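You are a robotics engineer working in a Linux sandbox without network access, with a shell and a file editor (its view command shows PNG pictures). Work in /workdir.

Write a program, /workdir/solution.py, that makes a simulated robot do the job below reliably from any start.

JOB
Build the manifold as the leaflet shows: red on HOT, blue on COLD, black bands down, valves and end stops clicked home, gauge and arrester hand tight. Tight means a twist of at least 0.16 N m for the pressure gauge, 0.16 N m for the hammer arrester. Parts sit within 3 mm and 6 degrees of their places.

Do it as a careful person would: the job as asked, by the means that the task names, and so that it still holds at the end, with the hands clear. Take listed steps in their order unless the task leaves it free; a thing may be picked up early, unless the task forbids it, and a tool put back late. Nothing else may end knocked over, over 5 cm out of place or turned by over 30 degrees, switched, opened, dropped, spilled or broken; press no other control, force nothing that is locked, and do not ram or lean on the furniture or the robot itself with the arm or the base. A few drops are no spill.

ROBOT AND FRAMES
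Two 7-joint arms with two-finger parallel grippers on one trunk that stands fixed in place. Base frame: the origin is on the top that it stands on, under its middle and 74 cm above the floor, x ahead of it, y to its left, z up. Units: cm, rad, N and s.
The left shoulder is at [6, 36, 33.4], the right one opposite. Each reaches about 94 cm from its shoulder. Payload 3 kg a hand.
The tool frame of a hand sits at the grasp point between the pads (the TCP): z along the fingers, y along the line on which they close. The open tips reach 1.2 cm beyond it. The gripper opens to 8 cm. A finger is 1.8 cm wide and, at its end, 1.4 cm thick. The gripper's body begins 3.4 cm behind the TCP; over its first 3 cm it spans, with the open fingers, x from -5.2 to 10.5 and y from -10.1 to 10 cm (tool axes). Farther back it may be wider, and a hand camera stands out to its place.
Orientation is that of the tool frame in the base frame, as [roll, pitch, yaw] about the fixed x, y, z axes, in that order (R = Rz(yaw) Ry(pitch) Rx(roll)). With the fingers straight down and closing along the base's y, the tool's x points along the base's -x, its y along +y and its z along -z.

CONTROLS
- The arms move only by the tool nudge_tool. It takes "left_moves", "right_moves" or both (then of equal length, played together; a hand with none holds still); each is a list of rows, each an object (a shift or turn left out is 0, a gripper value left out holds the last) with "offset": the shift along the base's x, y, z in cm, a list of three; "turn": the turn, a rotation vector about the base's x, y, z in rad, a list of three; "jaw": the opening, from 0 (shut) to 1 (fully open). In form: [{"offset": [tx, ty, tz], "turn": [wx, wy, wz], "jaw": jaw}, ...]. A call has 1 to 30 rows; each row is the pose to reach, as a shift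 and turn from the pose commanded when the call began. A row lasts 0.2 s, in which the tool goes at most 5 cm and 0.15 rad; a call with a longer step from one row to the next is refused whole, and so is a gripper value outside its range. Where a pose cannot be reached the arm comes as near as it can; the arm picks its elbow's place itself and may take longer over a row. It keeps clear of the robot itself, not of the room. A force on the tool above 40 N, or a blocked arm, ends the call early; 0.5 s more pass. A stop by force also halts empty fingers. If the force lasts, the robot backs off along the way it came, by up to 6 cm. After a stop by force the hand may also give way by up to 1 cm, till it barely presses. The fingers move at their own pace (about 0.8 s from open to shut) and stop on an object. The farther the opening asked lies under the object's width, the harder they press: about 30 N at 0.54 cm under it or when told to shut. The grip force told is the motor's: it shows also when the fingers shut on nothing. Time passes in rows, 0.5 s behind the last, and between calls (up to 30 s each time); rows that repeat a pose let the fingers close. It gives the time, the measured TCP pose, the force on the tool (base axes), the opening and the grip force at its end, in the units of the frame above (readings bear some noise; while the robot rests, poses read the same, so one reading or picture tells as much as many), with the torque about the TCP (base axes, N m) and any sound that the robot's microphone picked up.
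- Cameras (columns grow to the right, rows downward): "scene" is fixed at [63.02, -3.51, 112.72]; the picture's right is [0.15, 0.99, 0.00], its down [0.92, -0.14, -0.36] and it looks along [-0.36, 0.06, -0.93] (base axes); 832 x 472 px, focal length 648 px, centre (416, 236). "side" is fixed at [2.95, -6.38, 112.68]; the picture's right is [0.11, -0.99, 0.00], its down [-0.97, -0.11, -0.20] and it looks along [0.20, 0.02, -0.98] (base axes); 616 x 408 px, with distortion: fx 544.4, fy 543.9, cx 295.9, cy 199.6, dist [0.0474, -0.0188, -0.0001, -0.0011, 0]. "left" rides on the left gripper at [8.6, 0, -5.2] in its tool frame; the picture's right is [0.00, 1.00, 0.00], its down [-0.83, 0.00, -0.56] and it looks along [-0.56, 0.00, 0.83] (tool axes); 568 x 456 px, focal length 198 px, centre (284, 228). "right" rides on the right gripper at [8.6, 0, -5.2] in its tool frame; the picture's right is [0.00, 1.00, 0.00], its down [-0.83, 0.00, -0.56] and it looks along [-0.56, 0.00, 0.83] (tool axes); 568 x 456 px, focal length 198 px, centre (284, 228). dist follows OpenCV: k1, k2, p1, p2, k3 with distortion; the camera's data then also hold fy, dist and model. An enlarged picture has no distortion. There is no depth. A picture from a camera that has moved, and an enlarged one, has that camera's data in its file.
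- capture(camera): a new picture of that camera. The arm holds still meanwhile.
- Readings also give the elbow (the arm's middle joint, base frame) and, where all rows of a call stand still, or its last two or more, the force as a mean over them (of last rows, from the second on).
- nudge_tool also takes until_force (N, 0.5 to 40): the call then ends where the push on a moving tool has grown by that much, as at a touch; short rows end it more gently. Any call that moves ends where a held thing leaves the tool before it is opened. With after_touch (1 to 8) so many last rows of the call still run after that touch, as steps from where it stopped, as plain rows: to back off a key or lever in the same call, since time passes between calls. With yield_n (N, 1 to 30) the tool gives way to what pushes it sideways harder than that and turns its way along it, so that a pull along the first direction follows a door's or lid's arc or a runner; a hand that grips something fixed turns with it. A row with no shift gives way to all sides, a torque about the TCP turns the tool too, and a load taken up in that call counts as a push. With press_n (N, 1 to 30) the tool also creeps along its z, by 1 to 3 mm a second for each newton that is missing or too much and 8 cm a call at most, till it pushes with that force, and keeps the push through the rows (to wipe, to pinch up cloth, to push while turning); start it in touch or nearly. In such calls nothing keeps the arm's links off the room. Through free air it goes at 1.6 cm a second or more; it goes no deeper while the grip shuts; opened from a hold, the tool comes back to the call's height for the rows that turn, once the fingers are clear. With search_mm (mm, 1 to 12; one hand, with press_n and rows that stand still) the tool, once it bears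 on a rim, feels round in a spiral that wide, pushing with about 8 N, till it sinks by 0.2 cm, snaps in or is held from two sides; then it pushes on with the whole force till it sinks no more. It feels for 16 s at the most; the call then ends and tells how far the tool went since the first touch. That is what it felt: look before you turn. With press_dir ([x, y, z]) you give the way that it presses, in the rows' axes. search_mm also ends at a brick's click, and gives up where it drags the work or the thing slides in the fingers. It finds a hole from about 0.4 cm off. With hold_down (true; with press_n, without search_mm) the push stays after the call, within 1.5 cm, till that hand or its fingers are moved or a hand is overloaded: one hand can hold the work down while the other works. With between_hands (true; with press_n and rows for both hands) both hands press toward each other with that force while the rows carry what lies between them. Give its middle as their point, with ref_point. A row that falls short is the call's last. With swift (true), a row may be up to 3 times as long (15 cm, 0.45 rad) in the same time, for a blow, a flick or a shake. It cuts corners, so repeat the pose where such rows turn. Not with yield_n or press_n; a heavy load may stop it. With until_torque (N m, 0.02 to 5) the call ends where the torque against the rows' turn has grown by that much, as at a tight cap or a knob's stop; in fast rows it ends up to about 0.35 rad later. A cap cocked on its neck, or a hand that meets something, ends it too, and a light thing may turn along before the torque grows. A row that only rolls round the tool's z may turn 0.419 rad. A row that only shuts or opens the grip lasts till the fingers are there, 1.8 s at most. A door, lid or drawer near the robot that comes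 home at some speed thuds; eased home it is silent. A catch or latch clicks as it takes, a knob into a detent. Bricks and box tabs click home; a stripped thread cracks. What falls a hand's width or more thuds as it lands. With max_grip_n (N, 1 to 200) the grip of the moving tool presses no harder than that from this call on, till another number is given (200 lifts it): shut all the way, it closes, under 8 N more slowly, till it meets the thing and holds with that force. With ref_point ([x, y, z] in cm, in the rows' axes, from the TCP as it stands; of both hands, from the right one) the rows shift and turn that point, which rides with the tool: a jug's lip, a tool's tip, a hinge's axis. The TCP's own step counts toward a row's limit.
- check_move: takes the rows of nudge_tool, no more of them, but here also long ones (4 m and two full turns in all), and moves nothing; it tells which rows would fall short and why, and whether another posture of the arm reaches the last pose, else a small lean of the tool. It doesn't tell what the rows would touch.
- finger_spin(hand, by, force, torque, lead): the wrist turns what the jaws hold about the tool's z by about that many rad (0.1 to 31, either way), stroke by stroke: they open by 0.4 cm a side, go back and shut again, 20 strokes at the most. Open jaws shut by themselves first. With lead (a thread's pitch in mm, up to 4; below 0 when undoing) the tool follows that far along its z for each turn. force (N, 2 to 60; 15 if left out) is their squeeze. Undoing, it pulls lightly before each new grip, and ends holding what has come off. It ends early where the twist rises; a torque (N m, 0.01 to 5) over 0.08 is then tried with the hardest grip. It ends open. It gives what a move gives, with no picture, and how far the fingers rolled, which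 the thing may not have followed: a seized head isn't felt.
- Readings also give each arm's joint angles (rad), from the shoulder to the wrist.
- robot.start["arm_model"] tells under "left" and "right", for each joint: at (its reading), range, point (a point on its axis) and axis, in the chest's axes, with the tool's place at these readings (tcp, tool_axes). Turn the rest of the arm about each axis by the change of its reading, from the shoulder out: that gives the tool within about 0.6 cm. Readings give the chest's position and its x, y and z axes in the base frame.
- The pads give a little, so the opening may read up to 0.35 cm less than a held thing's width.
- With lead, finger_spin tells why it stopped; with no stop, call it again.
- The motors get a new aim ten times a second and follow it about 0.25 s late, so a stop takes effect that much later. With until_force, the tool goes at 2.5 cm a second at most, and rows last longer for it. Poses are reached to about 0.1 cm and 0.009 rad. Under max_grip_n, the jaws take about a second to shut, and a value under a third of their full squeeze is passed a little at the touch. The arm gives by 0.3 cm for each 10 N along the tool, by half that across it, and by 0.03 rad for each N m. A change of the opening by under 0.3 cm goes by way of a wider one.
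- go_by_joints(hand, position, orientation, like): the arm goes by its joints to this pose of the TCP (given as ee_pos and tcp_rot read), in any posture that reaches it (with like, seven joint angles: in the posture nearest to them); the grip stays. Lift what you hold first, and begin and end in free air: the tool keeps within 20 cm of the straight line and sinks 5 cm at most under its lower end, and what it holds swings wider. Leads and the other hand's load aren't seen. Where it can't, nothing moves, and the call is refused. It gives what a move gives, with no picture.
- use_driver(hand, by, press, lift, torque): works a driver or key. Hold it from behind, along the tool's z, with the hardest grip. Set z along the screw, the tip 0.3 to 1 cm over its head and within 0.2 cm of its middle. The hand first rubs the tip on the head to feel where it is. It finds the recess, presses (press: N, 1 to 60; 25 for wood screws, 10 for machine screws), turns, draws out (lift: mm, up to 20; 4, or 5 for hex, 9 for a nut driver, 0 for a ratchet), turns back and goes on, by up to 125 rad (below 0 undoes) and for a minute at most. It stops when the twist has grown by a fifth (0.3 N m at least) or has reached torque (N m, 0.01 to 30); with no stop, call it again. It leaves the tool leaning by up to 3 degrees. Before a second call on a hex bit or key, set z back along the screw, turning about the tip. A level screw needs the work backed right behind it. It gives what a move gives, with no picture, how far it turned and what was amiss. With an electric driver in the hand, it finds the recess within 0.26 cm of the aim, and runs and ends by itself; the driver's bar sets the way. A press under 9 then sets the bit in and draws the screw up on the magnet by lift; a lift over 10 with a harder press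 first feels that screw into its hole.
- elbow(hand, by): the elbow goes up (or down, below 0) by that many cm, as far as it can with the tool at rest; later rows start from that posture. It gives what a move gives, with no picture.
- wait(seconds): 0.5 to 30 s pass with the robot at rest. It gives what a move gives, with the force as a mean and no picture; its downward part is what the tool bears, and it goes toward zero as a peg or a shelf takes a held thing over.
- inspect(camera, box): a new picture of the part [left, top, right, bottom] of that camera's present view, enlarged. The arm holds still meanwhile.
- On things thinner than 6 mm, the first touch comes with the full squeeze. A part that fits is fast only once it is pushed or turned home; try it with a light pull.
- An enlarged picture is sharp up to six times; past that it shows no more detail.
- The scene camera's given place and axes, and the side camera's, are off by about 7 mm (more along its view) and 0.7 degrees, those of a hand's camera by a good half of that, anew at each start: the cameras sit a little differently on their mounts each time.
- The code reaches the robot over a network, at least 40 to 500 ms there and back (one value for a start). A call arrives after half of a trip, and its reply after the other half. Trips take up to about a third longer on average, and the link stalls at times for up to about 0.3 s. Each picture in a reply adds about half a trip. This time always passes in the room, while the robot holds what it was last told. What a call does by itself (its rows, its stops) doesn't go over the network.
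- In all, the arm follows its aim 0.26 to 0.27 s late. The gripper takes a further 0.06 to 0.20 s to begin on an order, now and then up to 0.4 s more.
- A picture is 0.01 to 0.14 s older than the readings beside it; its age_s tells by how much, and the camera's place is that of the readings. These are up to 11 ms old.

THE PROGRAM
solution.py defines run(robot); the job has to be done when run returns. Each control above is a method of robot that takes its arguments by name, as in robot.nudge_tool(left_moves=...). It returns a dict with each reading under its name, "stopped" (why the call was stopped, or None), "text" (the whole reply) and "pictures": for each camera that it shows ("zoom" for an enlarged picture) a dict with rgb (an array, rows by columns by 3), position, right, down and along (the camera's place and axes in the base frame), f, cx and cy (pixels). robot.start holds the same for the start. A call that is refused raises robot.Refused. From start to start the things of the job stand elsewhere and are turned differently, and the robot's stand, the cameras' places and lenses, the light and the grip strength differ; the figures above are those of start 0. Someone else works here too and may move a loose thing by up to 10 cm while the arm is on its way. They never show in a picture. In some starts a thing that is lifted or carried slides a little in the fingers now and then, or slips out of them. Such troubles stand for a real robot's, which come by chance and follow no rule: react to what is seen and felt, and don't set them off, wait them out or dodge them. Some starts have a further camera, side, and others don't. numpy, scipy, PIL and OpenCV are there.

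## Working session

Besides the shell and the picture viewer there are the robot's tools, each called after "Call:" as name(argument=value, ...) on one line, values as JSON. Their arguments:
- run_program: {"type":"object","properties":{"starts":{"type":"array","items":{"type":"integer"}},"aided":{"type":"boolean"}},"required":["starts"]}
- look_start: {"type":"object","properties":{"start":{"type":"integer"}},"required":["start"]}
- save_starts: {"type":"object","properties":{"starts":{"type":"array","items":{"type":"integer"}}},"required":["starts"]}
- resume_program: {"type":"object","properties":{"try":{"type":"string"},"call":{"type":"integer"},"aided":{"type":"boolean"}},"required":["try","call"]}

Start 0 reads:
clock: 0.0
left_ee_pos: [55.63, -6.17, 31.62]
left_tcp_rot: [3.142, 0.0, -3.141]
left_contact_force: [0.3, -0.8, -0.1]
left_moment: [0.02, -0.03, -0.04]
left_width: 8.0
left_grasp_force: 0.0
left_joint angles: [0.675, 0.326, 0.031, 1.67, -0.01, 1.145, 0.71]
left_elbow: [19.79, 24.32, 60.89]
right_ee_pos: [69.46, -36.0, 31.59]
right_tcp_rot: [3.142, 0.0, 3.141]
right_contact_force: [-0.3, -0.4, -0.8]
right_moment: [-0.04, -0.03, 0.0]
right_width: 7.98
right_grasp_force: 0.0
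right_joint angles: [0.01, 0.274, -0.01, 1.747, 0.003, 1.121, -0.002]
right_elbow: [22.54, -35.9, 61.48]
chest position: [0.0, -0.01, 33.39]
chest axes: [[1.0, 0.0, 0.0], [0.0, 1.0, 0.0], [0.0, 0.0, 1.0]]
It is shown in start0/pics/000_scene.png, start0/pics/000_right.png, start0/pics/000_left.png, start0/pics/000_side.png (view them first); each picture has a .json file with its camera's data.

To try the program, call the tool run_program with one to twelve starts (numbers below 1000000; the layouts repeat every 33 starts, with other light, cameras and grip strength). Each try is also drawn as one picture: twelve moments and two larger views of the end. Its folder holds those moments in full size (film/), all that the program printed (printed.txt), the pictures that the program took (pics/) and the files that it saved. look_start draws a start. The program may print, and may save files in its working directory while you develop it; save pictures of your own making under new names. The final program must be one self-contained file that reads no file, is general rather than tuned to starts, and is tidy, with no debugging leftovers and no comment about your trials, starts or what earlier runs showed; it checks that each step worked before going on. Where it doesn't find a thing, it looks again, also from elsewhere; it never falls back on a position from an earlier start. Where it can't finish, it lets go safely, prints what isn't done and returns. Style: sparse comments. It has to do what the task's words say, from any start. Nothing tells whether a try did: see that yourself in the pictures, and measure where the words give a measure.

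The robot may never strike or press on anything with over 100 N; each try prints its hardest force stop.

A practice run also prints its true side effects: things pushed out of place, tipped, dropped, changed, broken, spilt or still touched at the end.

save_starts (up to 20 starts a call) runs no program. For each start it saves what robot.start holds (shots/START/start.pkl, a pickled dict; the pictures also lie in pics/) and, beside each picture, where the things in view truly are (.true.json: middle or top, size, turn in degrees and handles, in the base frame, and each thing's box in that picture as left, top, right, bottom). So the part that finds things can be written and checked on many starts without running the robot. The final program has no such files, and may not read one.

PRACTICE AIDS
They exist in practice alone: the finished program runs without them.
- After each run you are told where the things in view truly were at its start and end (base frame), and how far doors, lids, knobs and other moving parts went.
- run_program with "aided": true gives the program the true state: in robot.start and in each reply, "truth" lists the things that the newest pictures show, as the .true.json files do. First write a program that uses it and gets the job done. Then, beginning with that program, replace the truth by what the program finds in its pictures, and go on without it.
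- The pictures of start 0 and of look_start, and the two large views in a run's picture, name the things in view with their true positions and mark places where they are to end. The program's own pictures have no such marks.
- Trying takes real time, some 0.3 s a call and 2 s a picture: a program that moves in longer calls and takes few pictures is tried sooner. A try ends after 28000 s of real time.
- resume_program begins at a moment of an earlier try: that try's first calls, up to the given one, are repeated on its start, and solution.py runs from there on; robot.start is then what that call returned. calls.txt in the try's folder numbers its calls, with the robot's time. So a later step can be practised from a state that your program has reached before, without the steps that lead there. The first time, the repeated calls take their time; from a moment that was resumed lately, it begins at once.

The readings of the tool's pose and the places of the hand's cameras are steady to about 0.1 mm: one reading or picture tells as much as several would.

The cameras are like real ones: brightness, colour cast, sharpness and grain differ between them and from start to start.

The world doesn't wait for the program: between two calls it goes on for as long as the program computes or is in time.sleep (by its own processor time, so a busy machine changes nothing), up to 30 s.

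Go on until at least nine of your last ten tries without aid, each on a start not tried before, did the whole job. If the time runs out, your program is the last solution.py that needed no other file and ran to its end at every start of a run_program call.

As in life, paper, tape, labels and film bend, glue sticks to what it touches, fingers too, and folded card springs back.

```bash
cd /workdir; ls -laR . | head -50; cat start0/pics/*.json; nproc; free -g; python3 -V
```

```text
.:
total 16
drwxr-xr-x  4 agent agent 4096 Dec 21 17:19 .
drwxr-xr-x 22 root  root  4096 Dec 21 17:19 ..
drwxr-xr-x  2 agent agent 4096 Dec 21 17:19 pics
drwxr-xr-x  3 agent agent 4096 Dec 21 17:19 start0

./pics:
total 8
drwxr-xr-x 2 agent agent 4096 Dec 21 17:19 .
drwxr-xr-x 4 agent agent 4096 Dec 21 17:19 ..

./start0:
total 12
drwxr-xr-x 3 agent agent 4096 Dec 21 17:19 .
drwxr-xr-x 4 agent agent 4096 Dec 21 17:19 ..
drwxr-xr-x 2 agent agent 4096 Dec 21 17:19 pics

./start0/pics:
total 1544
drwxr-xr-x 2 agent agent   4096 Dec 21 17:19 .
drwxr-xr-x 3 agent agent   4096 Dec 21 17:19 ..
-rw-r--r-- 1 agent agent    193 Jan  1  1970 000_left.json
-rw-r--r-- 1 agent agent 340306 Jan  1  1970 000_left.png
-rw-r--r-- 1 agent agent    193 Jan  1  1970 000_right.json
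-rw-r--r-- 1 agent agent 320888 Jan  1  1970 000_right.png
-rw-r--r-- 1 agent agent    192 Jan  1  1970 000_scene.json
-rw-r--r-- 1 agent agent 544382 Jan  1  1970 000_scene.png
-rw-r--r-- 1 agent agent    274 Jan  1  1970 000_side.json
-rw-r--r-- 1 agent agent 340536 Jan  1  1970 000_side.png
{"position": [47.03, -6.28, 36.77], "right": [0.0002, 1.0, -0.0008], "down": [0.8262, 0.0003, 0.5633], "along": [0.5633, -0.0008, -0.8262], "f": 198.3, "cx": 284.0, "cy": 228.0, "age_s": 0.039}{"position": [60.87, -36.0, 36.74], "right": [0.0001, 1.0, -0.0009], "down": [0.8262, 0.0004, 0.5634], "along": [0.5634, -0.0008, -0.8262], "f": 198.3, "cx": 284.0, "cy": 228.0, "age_s": 0.029}{"position": [63.02, -3.51, 112.72], "right": [0.152, 0.9884, 0.0], "down": [0.9202, -0.1415, -0.365], "along": [-0.3607, 0.0555, -0.931], "f": 648.4, "cx": 416.0, "cy": 236.0, "age_s": 0.042}{"position": [2.95, -6.38, 112.68], "right": [0.1082, -0.9941, 0.0], "down": [-0.9748, -0.1061, -0.1962], "along": [0.195, 0.0212, -0.9806], "f": 544.4, "cx": 295.9, "cy": 199.6, "fy": 543.9, "dist": [0.0474, -0.0188, -0.0001, -0.0011, 0], "model": "radial", "age_s": 0.031}2
               total        used        free      shared  buff/cache   available
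Mem:               3           0           3           0           0           3
Swap:              0           0           0
Python 3.13.15
```

View /workdir/start0/pics/000_scene.png

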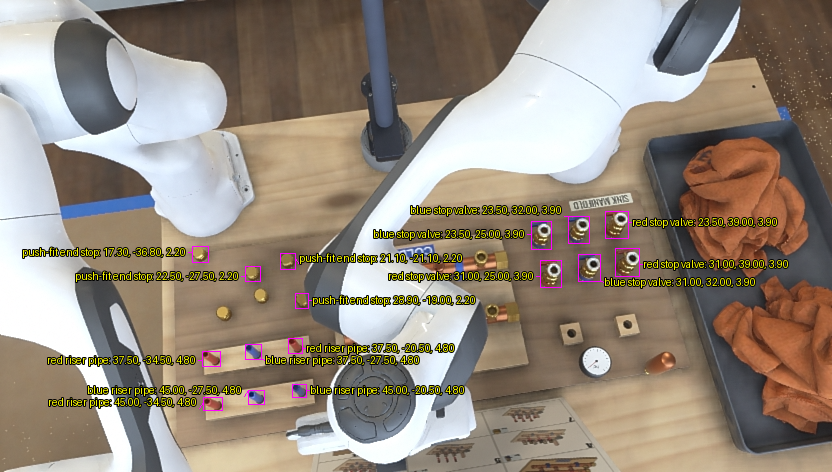

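View /workdir/start0/pics/000_right.png

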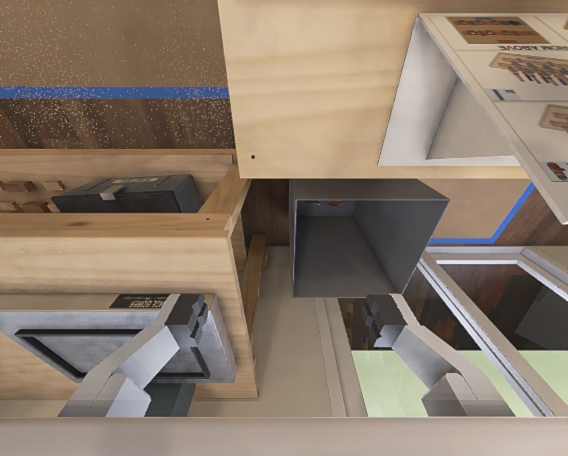

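View /workdir/start0/pics/000_left.png

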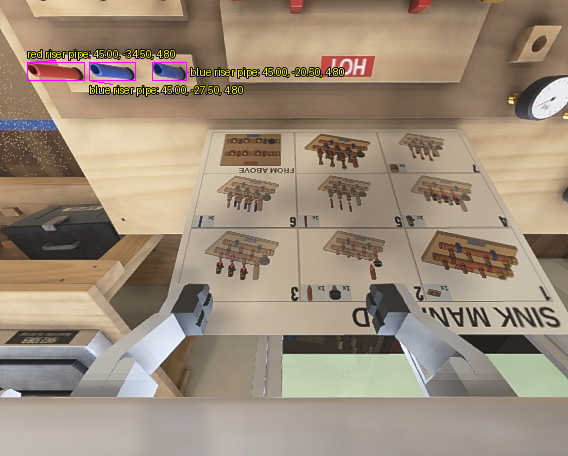

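View /workdir/start0/pics/000_side.png

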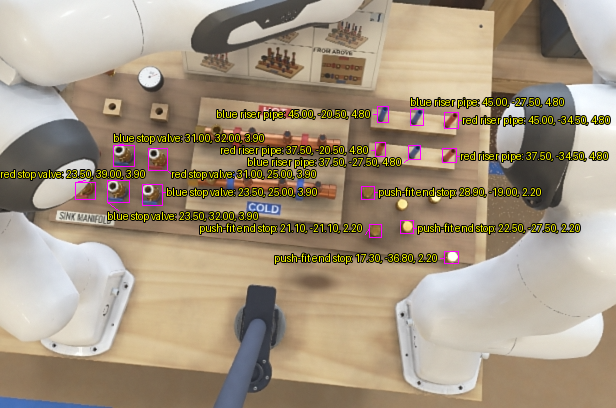

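Call:
save_starts(starts=[0,1,2,3,4,5,6,7,8,9,10,11,12,13,14,15,16,17,18,19])

```text
shots/0: start.pkl, pics/000_scene.true.json, pics/000_right.true.json, pics/000_left.true.json, pics/000_side.true.json
shots/1: start.pkl, pics/000_scene.true.json, pics/000_right.true.json, pics/000_left.true.json, pics/000_side.true.json
shots/2: start.pkl, pics/000_scene.true.json, pics/000_right.true.json, pics/000_left.true.json, pics/000_side.true.json
shots/3: start.pkl, pics/000_scene.true.json, pics/000_right.true.json, pics/000_left.true.json, pics/000_side.true.json
shots/4: start.pkl, pics/000_scene.true.json, pics/000_right.true.json, pics/000_left.true.json, pics/000_side.true.json
shots/5: start.pkl, pics/000_scene.true.json, pics/000_right.true.json, pics/000_left.true.json, pics/000_side.true.json
shots/6: start.pkl, pics/000_scene.true.json, pics/000_right.true.json, pics/000_left.true.json, pics/000_side.true.json
shots/7: start.pkl, pics/000_scene.true.json, pics/000_right.true.json, pics/000_left.true.json, pics/000_side.true.json
shots/8: start.pkl, pics/000_scene.true.json, pics/000_right.true.json, pics/000_left.true.json, pics/000_side.true.json
shots/9: start.pkl, pics/000_scene.true.json, pics/000_right.true.json, pics/000_left.true.json, pics/000_side.true.json
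shots/10: start.pkl, pics/000_scene.true.json, pics/000_right.true.json, pics/000_left.true.json, pics/000_side.true.json
shots/11: start.pkl, pics/000_scene.true.json, pics/000_right.true.json, pics/000_left.true.json, pics/000_side.true.json
shots/12: start.pkl, pics/000_scene.true.json, pics/000_right.true.json, pics/000_left.true.json, pics/000_side.true.json
shots/13: start.pkl, pics/000_scene.true.json, pics/000_right.true.json, pics/000_left.true.json, pics/000_side.true.json
shots/14: start.pkl, pics/000_scene.true.json, pics/000_right.true.json, pics/000_left.true.json, pics/000_side.true.json
shots/15: start.pkl, pics/000_scene.true.json, pics/000_right.true.json, pics/000_left.true.json, pics/000_side.true.json
shots/16: start.pkl, pics/000_scene.true.json, pics/000_right.true.json, pics/000_left.true.json, pics/000_side.true.json
shots/17: start.pkl, pics/000_scene.true.json, pics/000_right.true.json, pics/000_left.true.json, pics/000_side.true.json
shots/18: start.pkl, pics/000_scene.true.json, pics/000_right.true.json, pics/000_left.true.json, pics/000_side.true.json
shots/19: start.pkl, pics/000_scene.true.json, pics/000_right.true.json, pics/000_left.true.json, pics/000_side.true.json
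```

Call:
look_start(start=1)

```text
clock: 0.0
left_ee_pos: [48.48, -1.54, 32.57]
left_tcp_rot: [3.142, 0.0, -3.14]
left_contact_force: [0.8, -0.5, 0.0]
left_moment: [-0.01, 0.01, -0.02]
left_width: 8.01
left_grasp_force: 0.0
left_joint angles: [0.651, 0.065, 0.075, 2.005, -0.005, 1.072, 0.728]
left_elbow: [13.92, 29.17, 64.44]
right_ee_pos: [45.39, -49.51, 30.7]
right_tcp_rot: [3.141, 0.0, 3.142]
right_contact_force: [-0.3, -0.3, 0.5]
right_moment: [0.04, -0.03, 0.0]
right_width: 7.99
right_grasp_force: 0.0
right_joint angles: [-0.342, -0.368, 0.01, 2.527, 0.005, 0.983, -0.335]
right_elbow: [2.57, -34.89, 65.96]
chest position: [-0.01, -0.01, 33.4]
chest axes: [[1.0, 0.0004, 0.0], [-0.0004, 1.0, 0.0], [0.0, 0.0, 1.0]]
pictures: runs/002_start1/pics/000_scene.png, runs/002_start1/pics/000_right.png, runs/002_start1/pics/000_left.png, runs/002_start1/pics/000_side.png
```

```bash
cd /workdir; ls shots/0 shots/0/pics; cat shots/0/pics/000_scene.true.json; echo; cat shots/0/pics/000_side.true.json; python3 -c "
import pickle
d=pickle.load(open('shots/0/start.pkl','rb'))
for k,v in d.items():
    if k!='pictures': print(k,':',v)
print({k:list(v.keys()) for k,v in d['pictures'].items()})
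"; pip list 2>/dev/null
```

```text
shots/0:
pics
start.pkl

shots/0/pics:
000_left.json
000_left.png
000_left.true.json
000_right.json
000_right.png
000_right.true.json
000_scene.json
000_scene.png
000_scene.true.json
000_side.json
000_side.png
000_side.true.json
{"time_s": 0.0, "things": [{"name": "red riser pipe", "centre": [45.0, -34.5, 4.8], "size": [1.3, 1.3, 7.8], "yaw": -90.0, "tilt": 0, "foot_top_z": [0.9, 8.7], "box": [203, 397, 222, 410]}, {"name": "blue riser pipe", "centre": [45.0, -27.5, 4.8], "size": [1.3, 1.3, 7.8], "yaw": -90.0, "tilt": 0, "foot_top_z": [0.9, 8.7], "box": [248, 390, 264, 404]}, {"name": "blue riser pipe", "centre": [45.0, -20.5, 4.8], "size": [1.3, 1.3, 7.8], "yaw": -90.0, "tilt": 0, "foot_top_z": [0.9, 8.7], "box": [292, 384, 306, 397]}, {"name": "red riser pipe", "centre": [37.5, -34.5, 4.8], "size": [1.3, 1.3, 7.8], "yaw": -90.0, "tilt": 0, "foot_top_z": [0.9, 8.7], "box": [202, 351, 220, 366]}, {"name": "blue riser pipe", "centre": [37.5, -27.5, 4.8], "size": [1.3, 1.3, 7.8], "yaw": -90.0, "tilt": 0, "foot_top_z": [0.9, 8.7], "box": [245, 344, 261, 359]}, {"name": "red riser pipe", "centre": [37.5, -20.5, 4.8], "size": [1.3, 1.3, 7.8], "yaw": -90.0, "tilt": 0, "foot_top_z": [0.9, 8.7], "box": [288, 338, 302, 353]}, {"name": "red stop valve", "centre": [23.5, 39.0, 3.9], "size": [3.0, 4.0, 6.0], "yaw": -90.0, "tilt": 0, "foot_top_z": [0.9, 6.9], "box": [605, 211, 628, 238]}, {"name": "blue stop valve", "centre": [23.5, 32.0, 3.9], "size": [3.0, 4.0, 6.0], "yaw": -90.0, "tilt": 0, "foot_top_z": [0.9, 6.9], "box": [568, 216, 589, 243]}, {"name": "blue stop valve", "centre": [23.5, 25.0, 3.9], "size": [3.0, 4.0, 6.0], "yaw": -90.0, "tilt": 0, "foot_top_z": [0.9, 6.9], "box": [531, 221, 551, 249]}, {"name": "red stop valve", "centre": [31.0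, 39.0, 3.9], "size": [3.0, 4.0, 6.0], "yaw": -90.0, "tilt": 0, "foot_top_z": [0.9, 6.9], "box": [615, 248, 639, 276]}, {"name": "blue stop valve", "centre": [31.0, 32.0, 3.9], "size": [3.0, 4.0, 6.0], "yaw": -90.0, "tilt": 0, "foot_top_z": [0.9, 6.9], "box": [578, 254, 600, 281]}, {"name": "red stop valve", "centre": [31.0, 25.0, 3.9], "size": [3.0, 4.0, 6.0], "yaw": -90.0, "tilt": 0, "foot_top_z": [0.9, 6.9], "box": [540, 260, 561, 287]}, {"name": "push-fit end stop", "centre": [21.1, -21.1, 2.2], "size": [2.3, 2.3, 2.5], "yaw": 85.0, "tilt": 0, "foot_top_z": [0.9, 3.4], "box": [280, 253, 295, 269]}, {"name": "push-fit end stop", "centre": [22.5, -27.5, 2.2], "size": [2.3, 2.3, 2.5], "yaw": -90.0, "tilt": 0, "foot_top_z": [0.9, 3.4], "box": [245, 266, 260, 281]}, {"name": "push-fit end stop", "centre": [17.3, -36.8, 2.2], "size": [2.3, 2.3, 2.5], "yaw": 126.0, "tilt": 0, "foot_top_z": [0.9, 3.4], "box": [192, 246, 208, 262]}, {"name": "push-fit end stop", "centre": [28.9, -19.0, 2.2], "size": [2.3, 2.3, 2.5], "yaw": 105.0, "tilt": 0, "foot_top_z": [0.9, 3.4], "box": [295, 293, 308, 308]}]}
{"time_s": 0.0, "things": [{"name": "red riser pipe", "centre": [45.0, -34.5, 4.8], "size": [1.3, 1.3, 7.8], "yaw": -90.0, "tilt": 0, "foot_top_z": [0.9, 8.7], "box": [444, 112, 458, 128]}, {"name": "blue riser pipe", "centre": [45.0, -27.5, 4.8], "size": [1.3, 1.3, 7.8], "yaw": -90.0, "tilt": 0, "foot_top_z": [0.9, 8.7], "box": [410, 109, 423, 125]}, {"name": "blue riser pipe", "centre": [45.0, -20.5, 4.8], "size": [1.3, 1.3, 7.8], "yaw": -90.0, "tilt": 0, "foot_top_z": [0.9, 8.7], "box": [377, 106, 388, 122]}, {"name": "red riser pipe", "centre": [37.5, -34.5, 4.8], "size": [1.3, 1.3, 7.8], "yaw": -90.0, "tilt": 0, "foot_top_z": [0.9, 8.7], "box": [442, 148, 456, 162]}, {"name": "blue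 riser pipe", "centre": [37.5, -27.5, 4.8], "size": [1.3, 1.3, 7.8], "yaw": -90.0, "tilt": 0, "foot_top_z": [0.9, 8.7], "box": [408, 145, 420, 159]}, {"name": "red riser pipe", "centre": [37.5, -20.5, 4.8], "size": [1.3, 1.3, 7.8], "yaw": -90.0, "tilt": 0, "foot_top_z": [0.9, 8.7], "box": [375, 142, 385, 156]}, {"name": "red stop valve", "centre": [23.5, 39.0, 3.9], "size": [3.0, 4.0, 6.0], "yaw": -90.0, "tilt": 0, "foot_top_z": [0.9, 6.9], "box": [75, 182, 95, 199]}, {"name": "blue stop valve", "centre": [23.5, 32.0, 3.9], "size": [3.0, 4.0, 6.0], "yaw": -90.0, "tilt": 0, "foot_top_z": [0.9, 6.9], "box": [107, 180, 129, 202]}, {"name": "blue stop valve", "centre": [23.5, 25.0, 3.9], "size": [3.0, 4.0, 6.0], "yaw": -90.0, "tilt": 0, "foot_top_z": [0.9, 6.9], "box": [142, 184, 162, 205]}, {"name": "red stop valve", "centre": [31.0, 39.0, 3.9], "size": [3.0, 4.0, 6.0], "yaw": -90.0, "tilt": 0, "foot_top_z": [0.9, 6.9]}, {"name": "blue stop valve", "centre": [31.0, 32.0, 3.9], "size": [3.0, 4.0, 6.0], "yaw": -90.0, "tilt": 0, "foot_top_z": [0.9, 6.9], "box": [113, 145, 134, 166]}, {"name": "red stop valve", "centre": [31.0, 25.0, 3.9], "size": [3.0, 4.0, 6.0], "yaw": -90.0, "tilt": 0, "foot_top_z": [0.9, 6.9], "box": [148, 148, 167, 170]}, {"name": "push-fit end stop", "centre": [21.1, -21.1, 2.2], "size": [2.3, 2.3, 2.5], "yaw": 85.0, "tilt": 0, "foot_top_z": [0.9, 3.4], "box": [369, 224, 381, 237]}, {"name": "push-fit end stop", "centre": [22.5, -27.5, 2.2], "size": [2.3, 2.3, 2.5], "yaw": -90.0, "tilt": 0, "foot_top_z": [0.9, 3.4], "box": [400, 220, 413, 233]}, {"name": "push-fit end stop", "centre": [17.3, -36.8, 2.2], "size": [2.3, 2.3, 2.5], "yaw": 126.0, "tilt": 0, "foot_top_z": [0.9, 3.4], "box": [444, 251, 458, 263]}, {"name": "push-fit end stop", "centre": [28.9,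 -19.0, 2.2], "size": [2.3, 2.3, 2.5], "yaw": 105.0, "tilt": 0, "foot_top_z": [0.9, 3.4], "box": [361, 186, 374, 199]}]}stopped : None
text : clock: 0.0
left_ee_pos: [55.63, -6.17, 31.62]
left_tcp_rot: [3.142, 0.0, -3.141]
left_contact_force: [0.3, -0.8, -0.1]
left_moment: [0.02, -0.03, -0.04]
left_width: 8.0
left_grasp_force: 0.0
left_joint angles: [0.675, 0.326, 0.031, 1.67, -0.01, 1.145, 0.71]
left_elbow: [19.79, 24.32, 60.89]
right_ee_pos: [69.46, -36.0, 31.59]
right_tcp_rot: [3.142, 0.0, 3.141]
right_contact_force: [-0.3, -0.4, -0.8]
right_moment: [-0.04, -0.03, 0.0]
right_width: 7.98
right_grasp_force: 0.0
right_joint angles: [0.01, 0.274, -0.01, 1.747, 0.003, 1.121, -0.002]
right_elbow: [22.54, -35.9, 61.48]
chest position: [0.0, -0.01, 33.39]
chest axes: [[1.0, 0.0, 0.0], [0.0, 1.0, 0.0], [0.0, 0.0, 1.0]]
clock : 0.0
left_ee_pos : [55.63, -6.17, 31.62]
left_tcp_rot : [3.142, 0.0, -3.141]
left_contact_force : [0.3, -0.8, -0.1]
left_moment : [0.02, -0.03, -0.04]
left_width : 8.0
left_grasp_force : 0.0
left_joint angles : [0.675, 0.326, 0.031, 1.67, -0.01, 1.145, 0.71]
left_elbow : [19.79, 24.32, 60.89]
right_ee_pos : [69.46, -36.0, 31.59]
right_tcp_rot : [3.142, 0.0, 3.141]
right_contact_force : [-0.3, -0.4, -0.8]
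right_moment : [-0.04, -0.03, 0.0]
right_width : 7.98
right_grasp_force : 0.0
right_joint angles : [0.01, 0.274, -0.01, 1.747, 0.003, 1.121, -0.002]
right_elbow : [22.54, -35.9, 61.48]
chest position : [0.0, -0.01, 33.39]
chest axes : [[1.0, 0.0, 0.0], [0.0, 1.0, 0.0], [0.0, 0.0, 1.0]]
arm_model : {'left': {'at': [0.67597, 0.32673, 0.03229, 1.67063, -0.01134, 1.14441, 0.71105], 'range': [[-2.86234, 2.86234], [-1.72788, 1.72788], [-2.86234, 2.86234], [0.10472, 3.03687], [-2.86234, 2.86234], [-0.57596, 3.12414], [-3.64774, 2.07694]], 'point': [[6.0, 36.0, 0.0], [6.0, 36.0, 0.0], [13.91, 29.65, 29.93], [19.84, 24.56, 27.28], [48.97, -0.42, 18.91], [48.97, -0.42, 18.91], [55.64, -6.16, 8.21]], 'axis': [[0.0, 0.0, -1.0], [0.6257, 0.7801, 0.0], [-0.2504, 0.2008, -0.9471], [0.6491, 0.7606, -0.0103], [-0.6897, 0.5943, 0.4136], [0.6527, 0.7576, -0.0001], [0.0, 0.0001, 1.0]], 'slides': [False, False, False, False, False, False, False], 'tcp': [55.64, -6.16, -1.79], 'tool_axes': [[-1.0, 0.0, 0.0], [0.0, 1.0, -0.0001], [0.0, -0.0001, -1.0]]}, 'right': {'at': [0.00995, 0.27367, -0.011, 1.74777, 0.00314, 1.12015, -0.00209], 'range': [[-2.86234, 2.86234], [-1.72788, 1.72788], [-2.86234, 2.86234], [0.10472, 3.03687], [-2.86234, 2.86234], [-0.57596, 3.12414], [-3.64774, 2.07694]], 'point': [[6.0, -36.0, 0.0], [6.0, -36.0, 0.0], [14.54, -35.92, 30.43], [22.48, -35.93, 28.2], [60.64, -35.98, 18.9], [60.64, -35.98, 18.9], [69.44, -36.0, 8.2]], 'axis': [[0.0, 0.0, 1.0], [-0.0099, 1.0, 0.0], [0.2702, 0.0027, 0.9628], [0.0007, 1.0, -0.003], [0.9002, -0.0019, -0.4355], [0.0021, 1.0, -0.0001], [0.0, -0.0001, -1.0]], 'slides': [False, False, False, False, False, False, False], 'tcp': [69.44, -36.0, -1.8], 'tool_axes': [[-1.0, -0.0001, 0.0], [-0.0001, 1.0, -0.0001], [0.0, -0.0001, -1.0]]}}
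{'scene': ['position', 'right', 'down', 'along', 'f', 'cx', 'cy', 'age_s', 'rgb'], 'right': ['position', 'right', 'down', 'along', 'f', 'cx', 'cy', 'age_s', 'rgb'], 'left': ['position', 'right', 'down', 'along', 'f', 'cx', 'cy', 'age_s', 'rgb'], 'side': ['position', 'right', 'down', 'along', 'f', 'cx', 'cy', 'fy', 'dist', 'model', 'age_s', 'rgb']}
```

View /workdir/runs/002_start1/pics/000_scene.png

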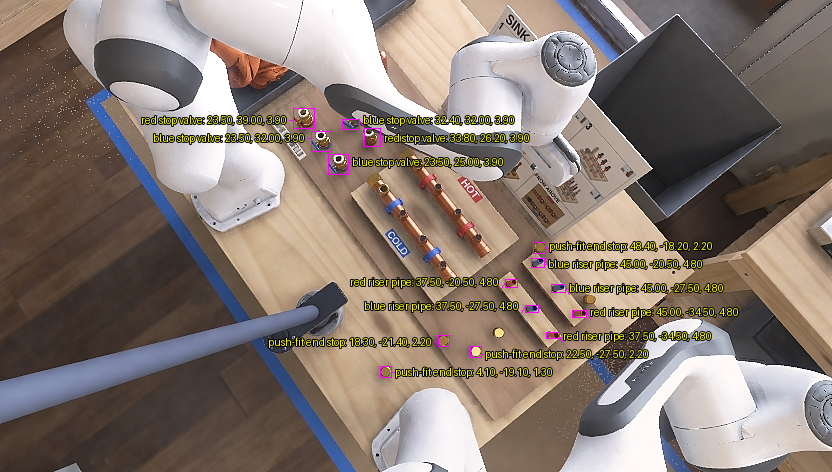

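View /workdir/runs/002_start1/pics/000_side.png

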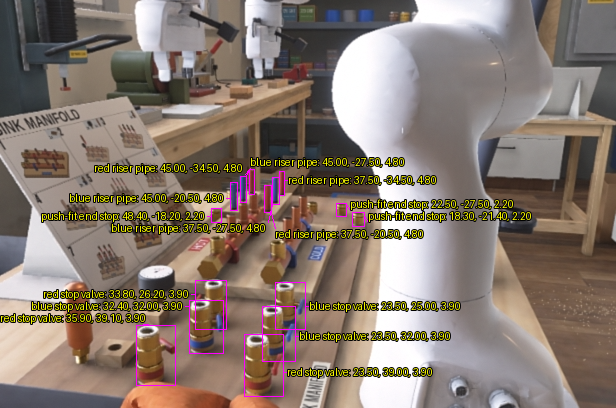

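Call:
save_starts(starts=[20,21,22,23,24,25,26,27,28,29,30,31,32])

```text
shots/20: start.pkl, pics/000_scene.true.json, pics/000_right.true.json, pics/000_left.true.json, pics/000_side.true.json
shots/21: start.pkl, pics/000_scene.true.json, pics/000_right.true.json, pics/000_left.true.json, pics/000_side.true.json
shots/22: start.pkl, pics/000_scene.true.json, pics/000_right.true.json, pics/000_left.true.json, pics/000_side.true.json
shots/23: start.pkl, pics/000_scene.true.json, pics/000_right.true.json, pics/000_left.true.json, pics/000_side.true.json
shots/24: start.pkl, pics/000_scene.true.json, pics/000_right.true.json, pics/000_left.true.json, pics/000_side.true.json
shots/25: start.pkl, pics/000_scene.true.json, pics/000_right.true.json, pics/000_left.true.json, pics/000_side.true.json
shots/26: start.pkl, pics/000_scene.true.json, pics/000_right.true.json, pics/000_left.true.json, pics/000_side.true.json
shots/27: start.pkl, pics/000_scene.true.json, pics/000_right.true.json, pics/000_left.true.json, pics/000_side.true.json
shots/28: start.pkl, pics/000_scene.true.json, pics/000_right.true.json, pics/000_left.true.json, pics/000_side.true.json
shots/29: start.pkl, pics/000_scene.true.json, pics/000_right.true.json, pics/000_left.true.json, pics/000_side.true.json
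shots/30: start.pkl, pics/000_scene.true.json, pics/000_right.true.json, pics/000_left.true.json, pics/000_side.true.json
shots/31: start.pkl, pics/000_scene.true.json, pics/000_right.true.json, pics/000_left.true.json, pics/000_side.true.json
shots/32: start.pkl, pics/000_scene.true.json, pics/000_right.true.json, pics/000_left.true.json, pics/000_side.true.json
```

```bash
cd /workdir; cat > tools_sheet.py <<'E'
import pickle,sys,numpy as np,cv2
def sheet(ims,cols,w,out):
    rows=[]
    ims=[cv2.resize(i,(w,int(i.shape[0]*w/i.shape[1])),interpolation=cv2.INTER_AREA) for i in ims]
    h=max(i.shape[0] for i in ims)
    ims=[np.pad(i,((0,h-i.shape[0]),(0,0),(0,0))) for i in ims]
    while len(ims)%cols: ims.append(np.zeros_like(ims[0]))
    im=np.vstack([np.hstack(ims[i:i+cols]) for i in range(0,len(ims),cols)])
    cv2.imwrite(out,im[:,:,::-1])
E
python3 -c "
from tools_sheet import *
import os
os.makedirs('v',exist_ok=True)
ims=[]
for s in range(20):
    d=pickle.load(open(f'shots/{s}/start.pkl','rb'))
    p=d['pictures']
    print(s,list(p),{k:(v['rgb'].shape,round(v['f'])) for k,v in p.items()},np.round(p['scene']['position']),d['left_ee_pos'],d['right_ee_pos'],d['chest position'],d['left_tcp_rot'],d['right_tcp_rot'])
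    im=p['scene']['rgb'].copy(); cv2.putText(im,str(s),(10,40),0,1.3,(255,255,0),3)
    ims.append(im)
sheet(ims[:6],2,832,'v/s0.png')
sheet(ims[6:12],2,832,'v/s1.png')
sheet(ims[12:20],2,832,'v/s2.png')
"
```

```text
0 ['scene', 'right', 'left', 'side'] {'scene': ((472, 832, 3), 648), 'right': ((456, 568, 3), 198), 'left': ((456, 568, 3), 198), 'side': ((408, 616, 3), 544)} [ 63.  -4. 113.] [55.63, -6.17, 31.62] [69.46, -36.0, 31.59] [0.0, -0.01, 33.39] [3.142, 0.0, -3.141] [3.142, 0.0, 3.141]
1 ['scene', 'right', 'left', 'side'] {'scene': ((472, 832, 3), 498), 'right': ((456, 568, 3), 198), 'left': ((456, 568, 3), 198), 'side': ((408, 616, 3), 557)} [ 16. -16. 115.] [48.48, -1.54, 32.57] [45.39, -49.51, 30.7] [-0.01, -0.01, 33.4] [3.142, 0.0, -3.14] [3.141, 0.0, 3.142]
2 ['scene', 'right', 'left', 'side'] {'scene': ((472, 832, 3), 648), 'right': ((456, 568, 3), 198), 'left': ((456, 568, 3), 198), 'side': ((408, 616, 3), 479)} [  4.  -1. 109.] [61.47, 9.31, 33.0] [47.23, -44.9, 35.52] [0.01, -0.01, 33.39] [-3.141, 0.0, 3.142] [-3.141, 0.0, -3.142]
3 ['scene', 'right', 'left', 'side'] {'scene': ((472, 832, 3), 507), 'right': ((456, 568, 3), 198), 'left': ((456, 568, 3), 198), 'side': ((408, 616, 3), 474)} [ 22.  -4. 111.] [55.77, 5.0, 29.94] [48.74, -39.4, 32.94] [-0.02, 0.0, 33.42] [3.141, 0.0, -3.141] [-3.141, 0.0, 3.141]
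4 ['scene', 'right', 'left', 'side'] {'scene': ((472, 832, 3), 545), 'right': ((456, 568, 3), 198), 'left': ((456, 568, 3), 198), 'side': ((408, 616, 3), 494)} [  6. -15. 108.] [53.44, -1.25, 33.27] [45.28, -39.94, 34.11] [-0.01, 0.03, 33.41] [3.141, 0.0, -3.141] [-3.141, 0.0, -3.142]
5 ['scene', 'right', 'left', 'side'] {'scene': ((472, 832, 3), 509), 'right': ((456, 568, 3), 198), 'left': ((456, 568, 3), 198), 'side': ((408, 616, 3), 436)} [  1. -15. 115.] [55.7, -5.59, 31.13] [44.42, -53.67, 30.59] [-0.02, -0.0, 33.39] [-3.141, 0.0, 3.141] [3.141, 0.0, -3.142]
6 ['scene', 'right', 'left', 'side'] {'scene': ((472, 832, 3), 466), 'right': ((456, 568, 3), 198), 'left': ((456, 568, 3), 198), 'side': ((408, 616, 3), 495)} [  2. -14. 105.] [63.41, 5.66, 26.2] [43.98, -38.6, 29.84] [0.01, 0.01, 33.42] [-3.141, 0.0, -3.14] [3.142, 0.0, 3.141]
7 ['scene', 'right', 'left', 'side'] {'scene': ((472, 832, 3), 537), 'right': ((456, 568, 3), 198), 'left': ((456, 568, 3), 198), 'side': ((408, 616, 3), 471)} [ -7.  -3. 103.] [54.52, 3.36, 33.2] [36.54, -39.29, 33.3] [-0.01, -0.02, 33.4] [3.142, 0.0, 3.142] [-3.142, 0.0, -3.141]
8 ['scene', 'right', 'left', 'side'] {'scene': ((472, 832, 3), 533), 'right': ((456, 568, 3), 198), 'left': ((456, 568, 3), 198), 'side': ((408, 616, 3), 392)} [71. 58. 76.] [66.09, 3.31, 30.95] [36.89, -35.93, 32.76] [0.0, -0.0, 33.4] [3.141, 0.0, -3.141] [-3.14, 0.0, -3.141]
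9 ['scene', 'right', 'left', 'side'] {'scene': ((472, 832, 3), 648), 'right': ((456, 568, 3), 198), 'left': ((456, 568, 3), 198), 'side': ((408, 616, 3), 560)} [  7.   0. 111.] [51.59, 1.6, 32.32] [43.06, -45.25, 35.53] [-0.01, 0.03, 33.41] [3.141, 0.0, -3.141] [3.141, 0.0, -3.142]
10 ['scene', 'right', 'left', 'side'] {'scene': ((472, 832, 3), 510), 'right': ((456, 568, 3), 198), 'left': ((456, 568, 3), 198), 'side': ((408, 616, 3), 497)} [ -9.  -5. 106.] [54.52, -1.72, 29.34] [38.95, -35.98, 30.13] [0.02, 0.0, 33.4] [-3.141, 0.0, -3.141] [-3.14, 0.0, -3.142]
11 ['scene', 'right', 'left', 'side'] {'scene': ((472, 832, 3), 523), 'right': ((456, 568, 3), 198), 'left': ((456, 568, 3), 198), 'side': ((408, 616, 3), 426)} [  4. -22. 108.] [54.29, 0.82, 30.94] [39.2, -44.6, 27.02] [-0.01, 0.02, 33.38] [-3.141, 0.0, -3.141] [3.142, 0.0, 3.141]
12 ['scene', 'right', 'left', 'side'] {'scene': ((472, 832, 3), 639), 'right': ((456, 568, 3), 198), 'left': ((456, 568, 3), 198), 'side': ((408, 616, 3), 486)} [ 11.  -8. 106.] [64.19, -0.97, 31.38] [34.25, -48.17, 26.16] [0.01, -0.0, 33.38] [3.142, 0.0, -3.141] [3.141, 0.0, -3.141]
13 ['scene', 'right', 'left', 'side'] {'scene': ((472, 832, 3), 616), 'right': ((456, 568, 3), 198), 'left': ((456, 568, 3), 198), 'side': ((408, 616, 3), 468)} [  4.  -9. 113.] [54.95, -2.91, 31.28] [69.43, -35.98, 31.25] [0.01, 0.0, 33.4] [3.142, 0.0, -3.141] [3.142, 0.0, -3.142]
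14 ['scene', 'right', 'left', 'side'] {'scene': ((472, 832, 3), 565), 'right': ((456, 568, 3), 198), 'left': ((456, 568, 3), 198), 'side': ((408, 616, 3), 468)} [ -6.  -6. 112.] [55.47, 7.54, 30.07] [42.04, -47.47, 35.77] [0.01, -0.01, 33.41] [3.142, 0.0, -3.141] [3.141, 0.0, 3.142]
15 ['scene', 'right', 'left', 'side'] {'scene': ((472, 832, 3), 612), 'right': ((456, 568, 3), 198), 'left': ((456, 568, 3), 198), 'side': ((408, 616, 3), 406)} [ 13.  -0. 108.] [56.02, -2.96, 31.34] [39.57, -34.29, 30.3] [0.0, 0.01, 33.39] [-3.141, 0.0, -3.141] [3.142, 0.0, -3.141]
16 ['scene', 'right', 'left', 'side'] {'scene': ((472, 832, 3), 540), 'right': ((456, 568, 3), 198), 'left': ((456, 568, 3), 198), 'side': ((408, 616, 3), 486)} [  5.   0. 107.] [57.32, 0.77, 27.17] [46.88, -48.11, 29.0] [0.02, 0.01, 33.4] [3.141, 0.0, -3.142] [3.141, 0.0, -3.14]
17 ['scene', 'right', 'left', 'side'] {'scene': ((472, 832, 3), 612), 'right': ((456, 568, 3), 198), 'left': ((456, 568, 3), 198), 'side': ((408, 616, 3), 528)} [  7.  -3. 109.] [60.4, 3.35, 34.27] [41.46, -45.55, 36.26] [0.0, -0.0, 33.38] [-3.142, 0.0, 3.141] [-3.141, 0.0, -3.14]
18 ['scene', 'right', 'left', 'side'] {'scene': ((472, 832, 3), 574), 'right': ((456, 568, 3), 198), 'left': ((456, 568, 3), 198), 'side': ((408, 616, 3), 560)} [ -4.  -4. 113.] [62.63, 2.37, 28.02] [47.57, -44.92, 32.28] [0.0, 0.0, 33.4] [3.142, 0.0, 3.141] [-3.142, 0.0, 3.141]
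19 ['scene', 'right', 'left', 'side'] {'scene': ((472, 832, 3), 648), 'right': ((456, 568, 3), 198), 'left': ((456, 568, 3), 198), 'side': ((408, 616, 3), 489)} [ 66.   2. 144.] [48.5, -1.16, 27.47] [49.85, -45.01, 28.09] [-0.01, 0.0, 33.42] [3.142, 0.0, -3.142] [3.141, 0.0, -3.141]
```

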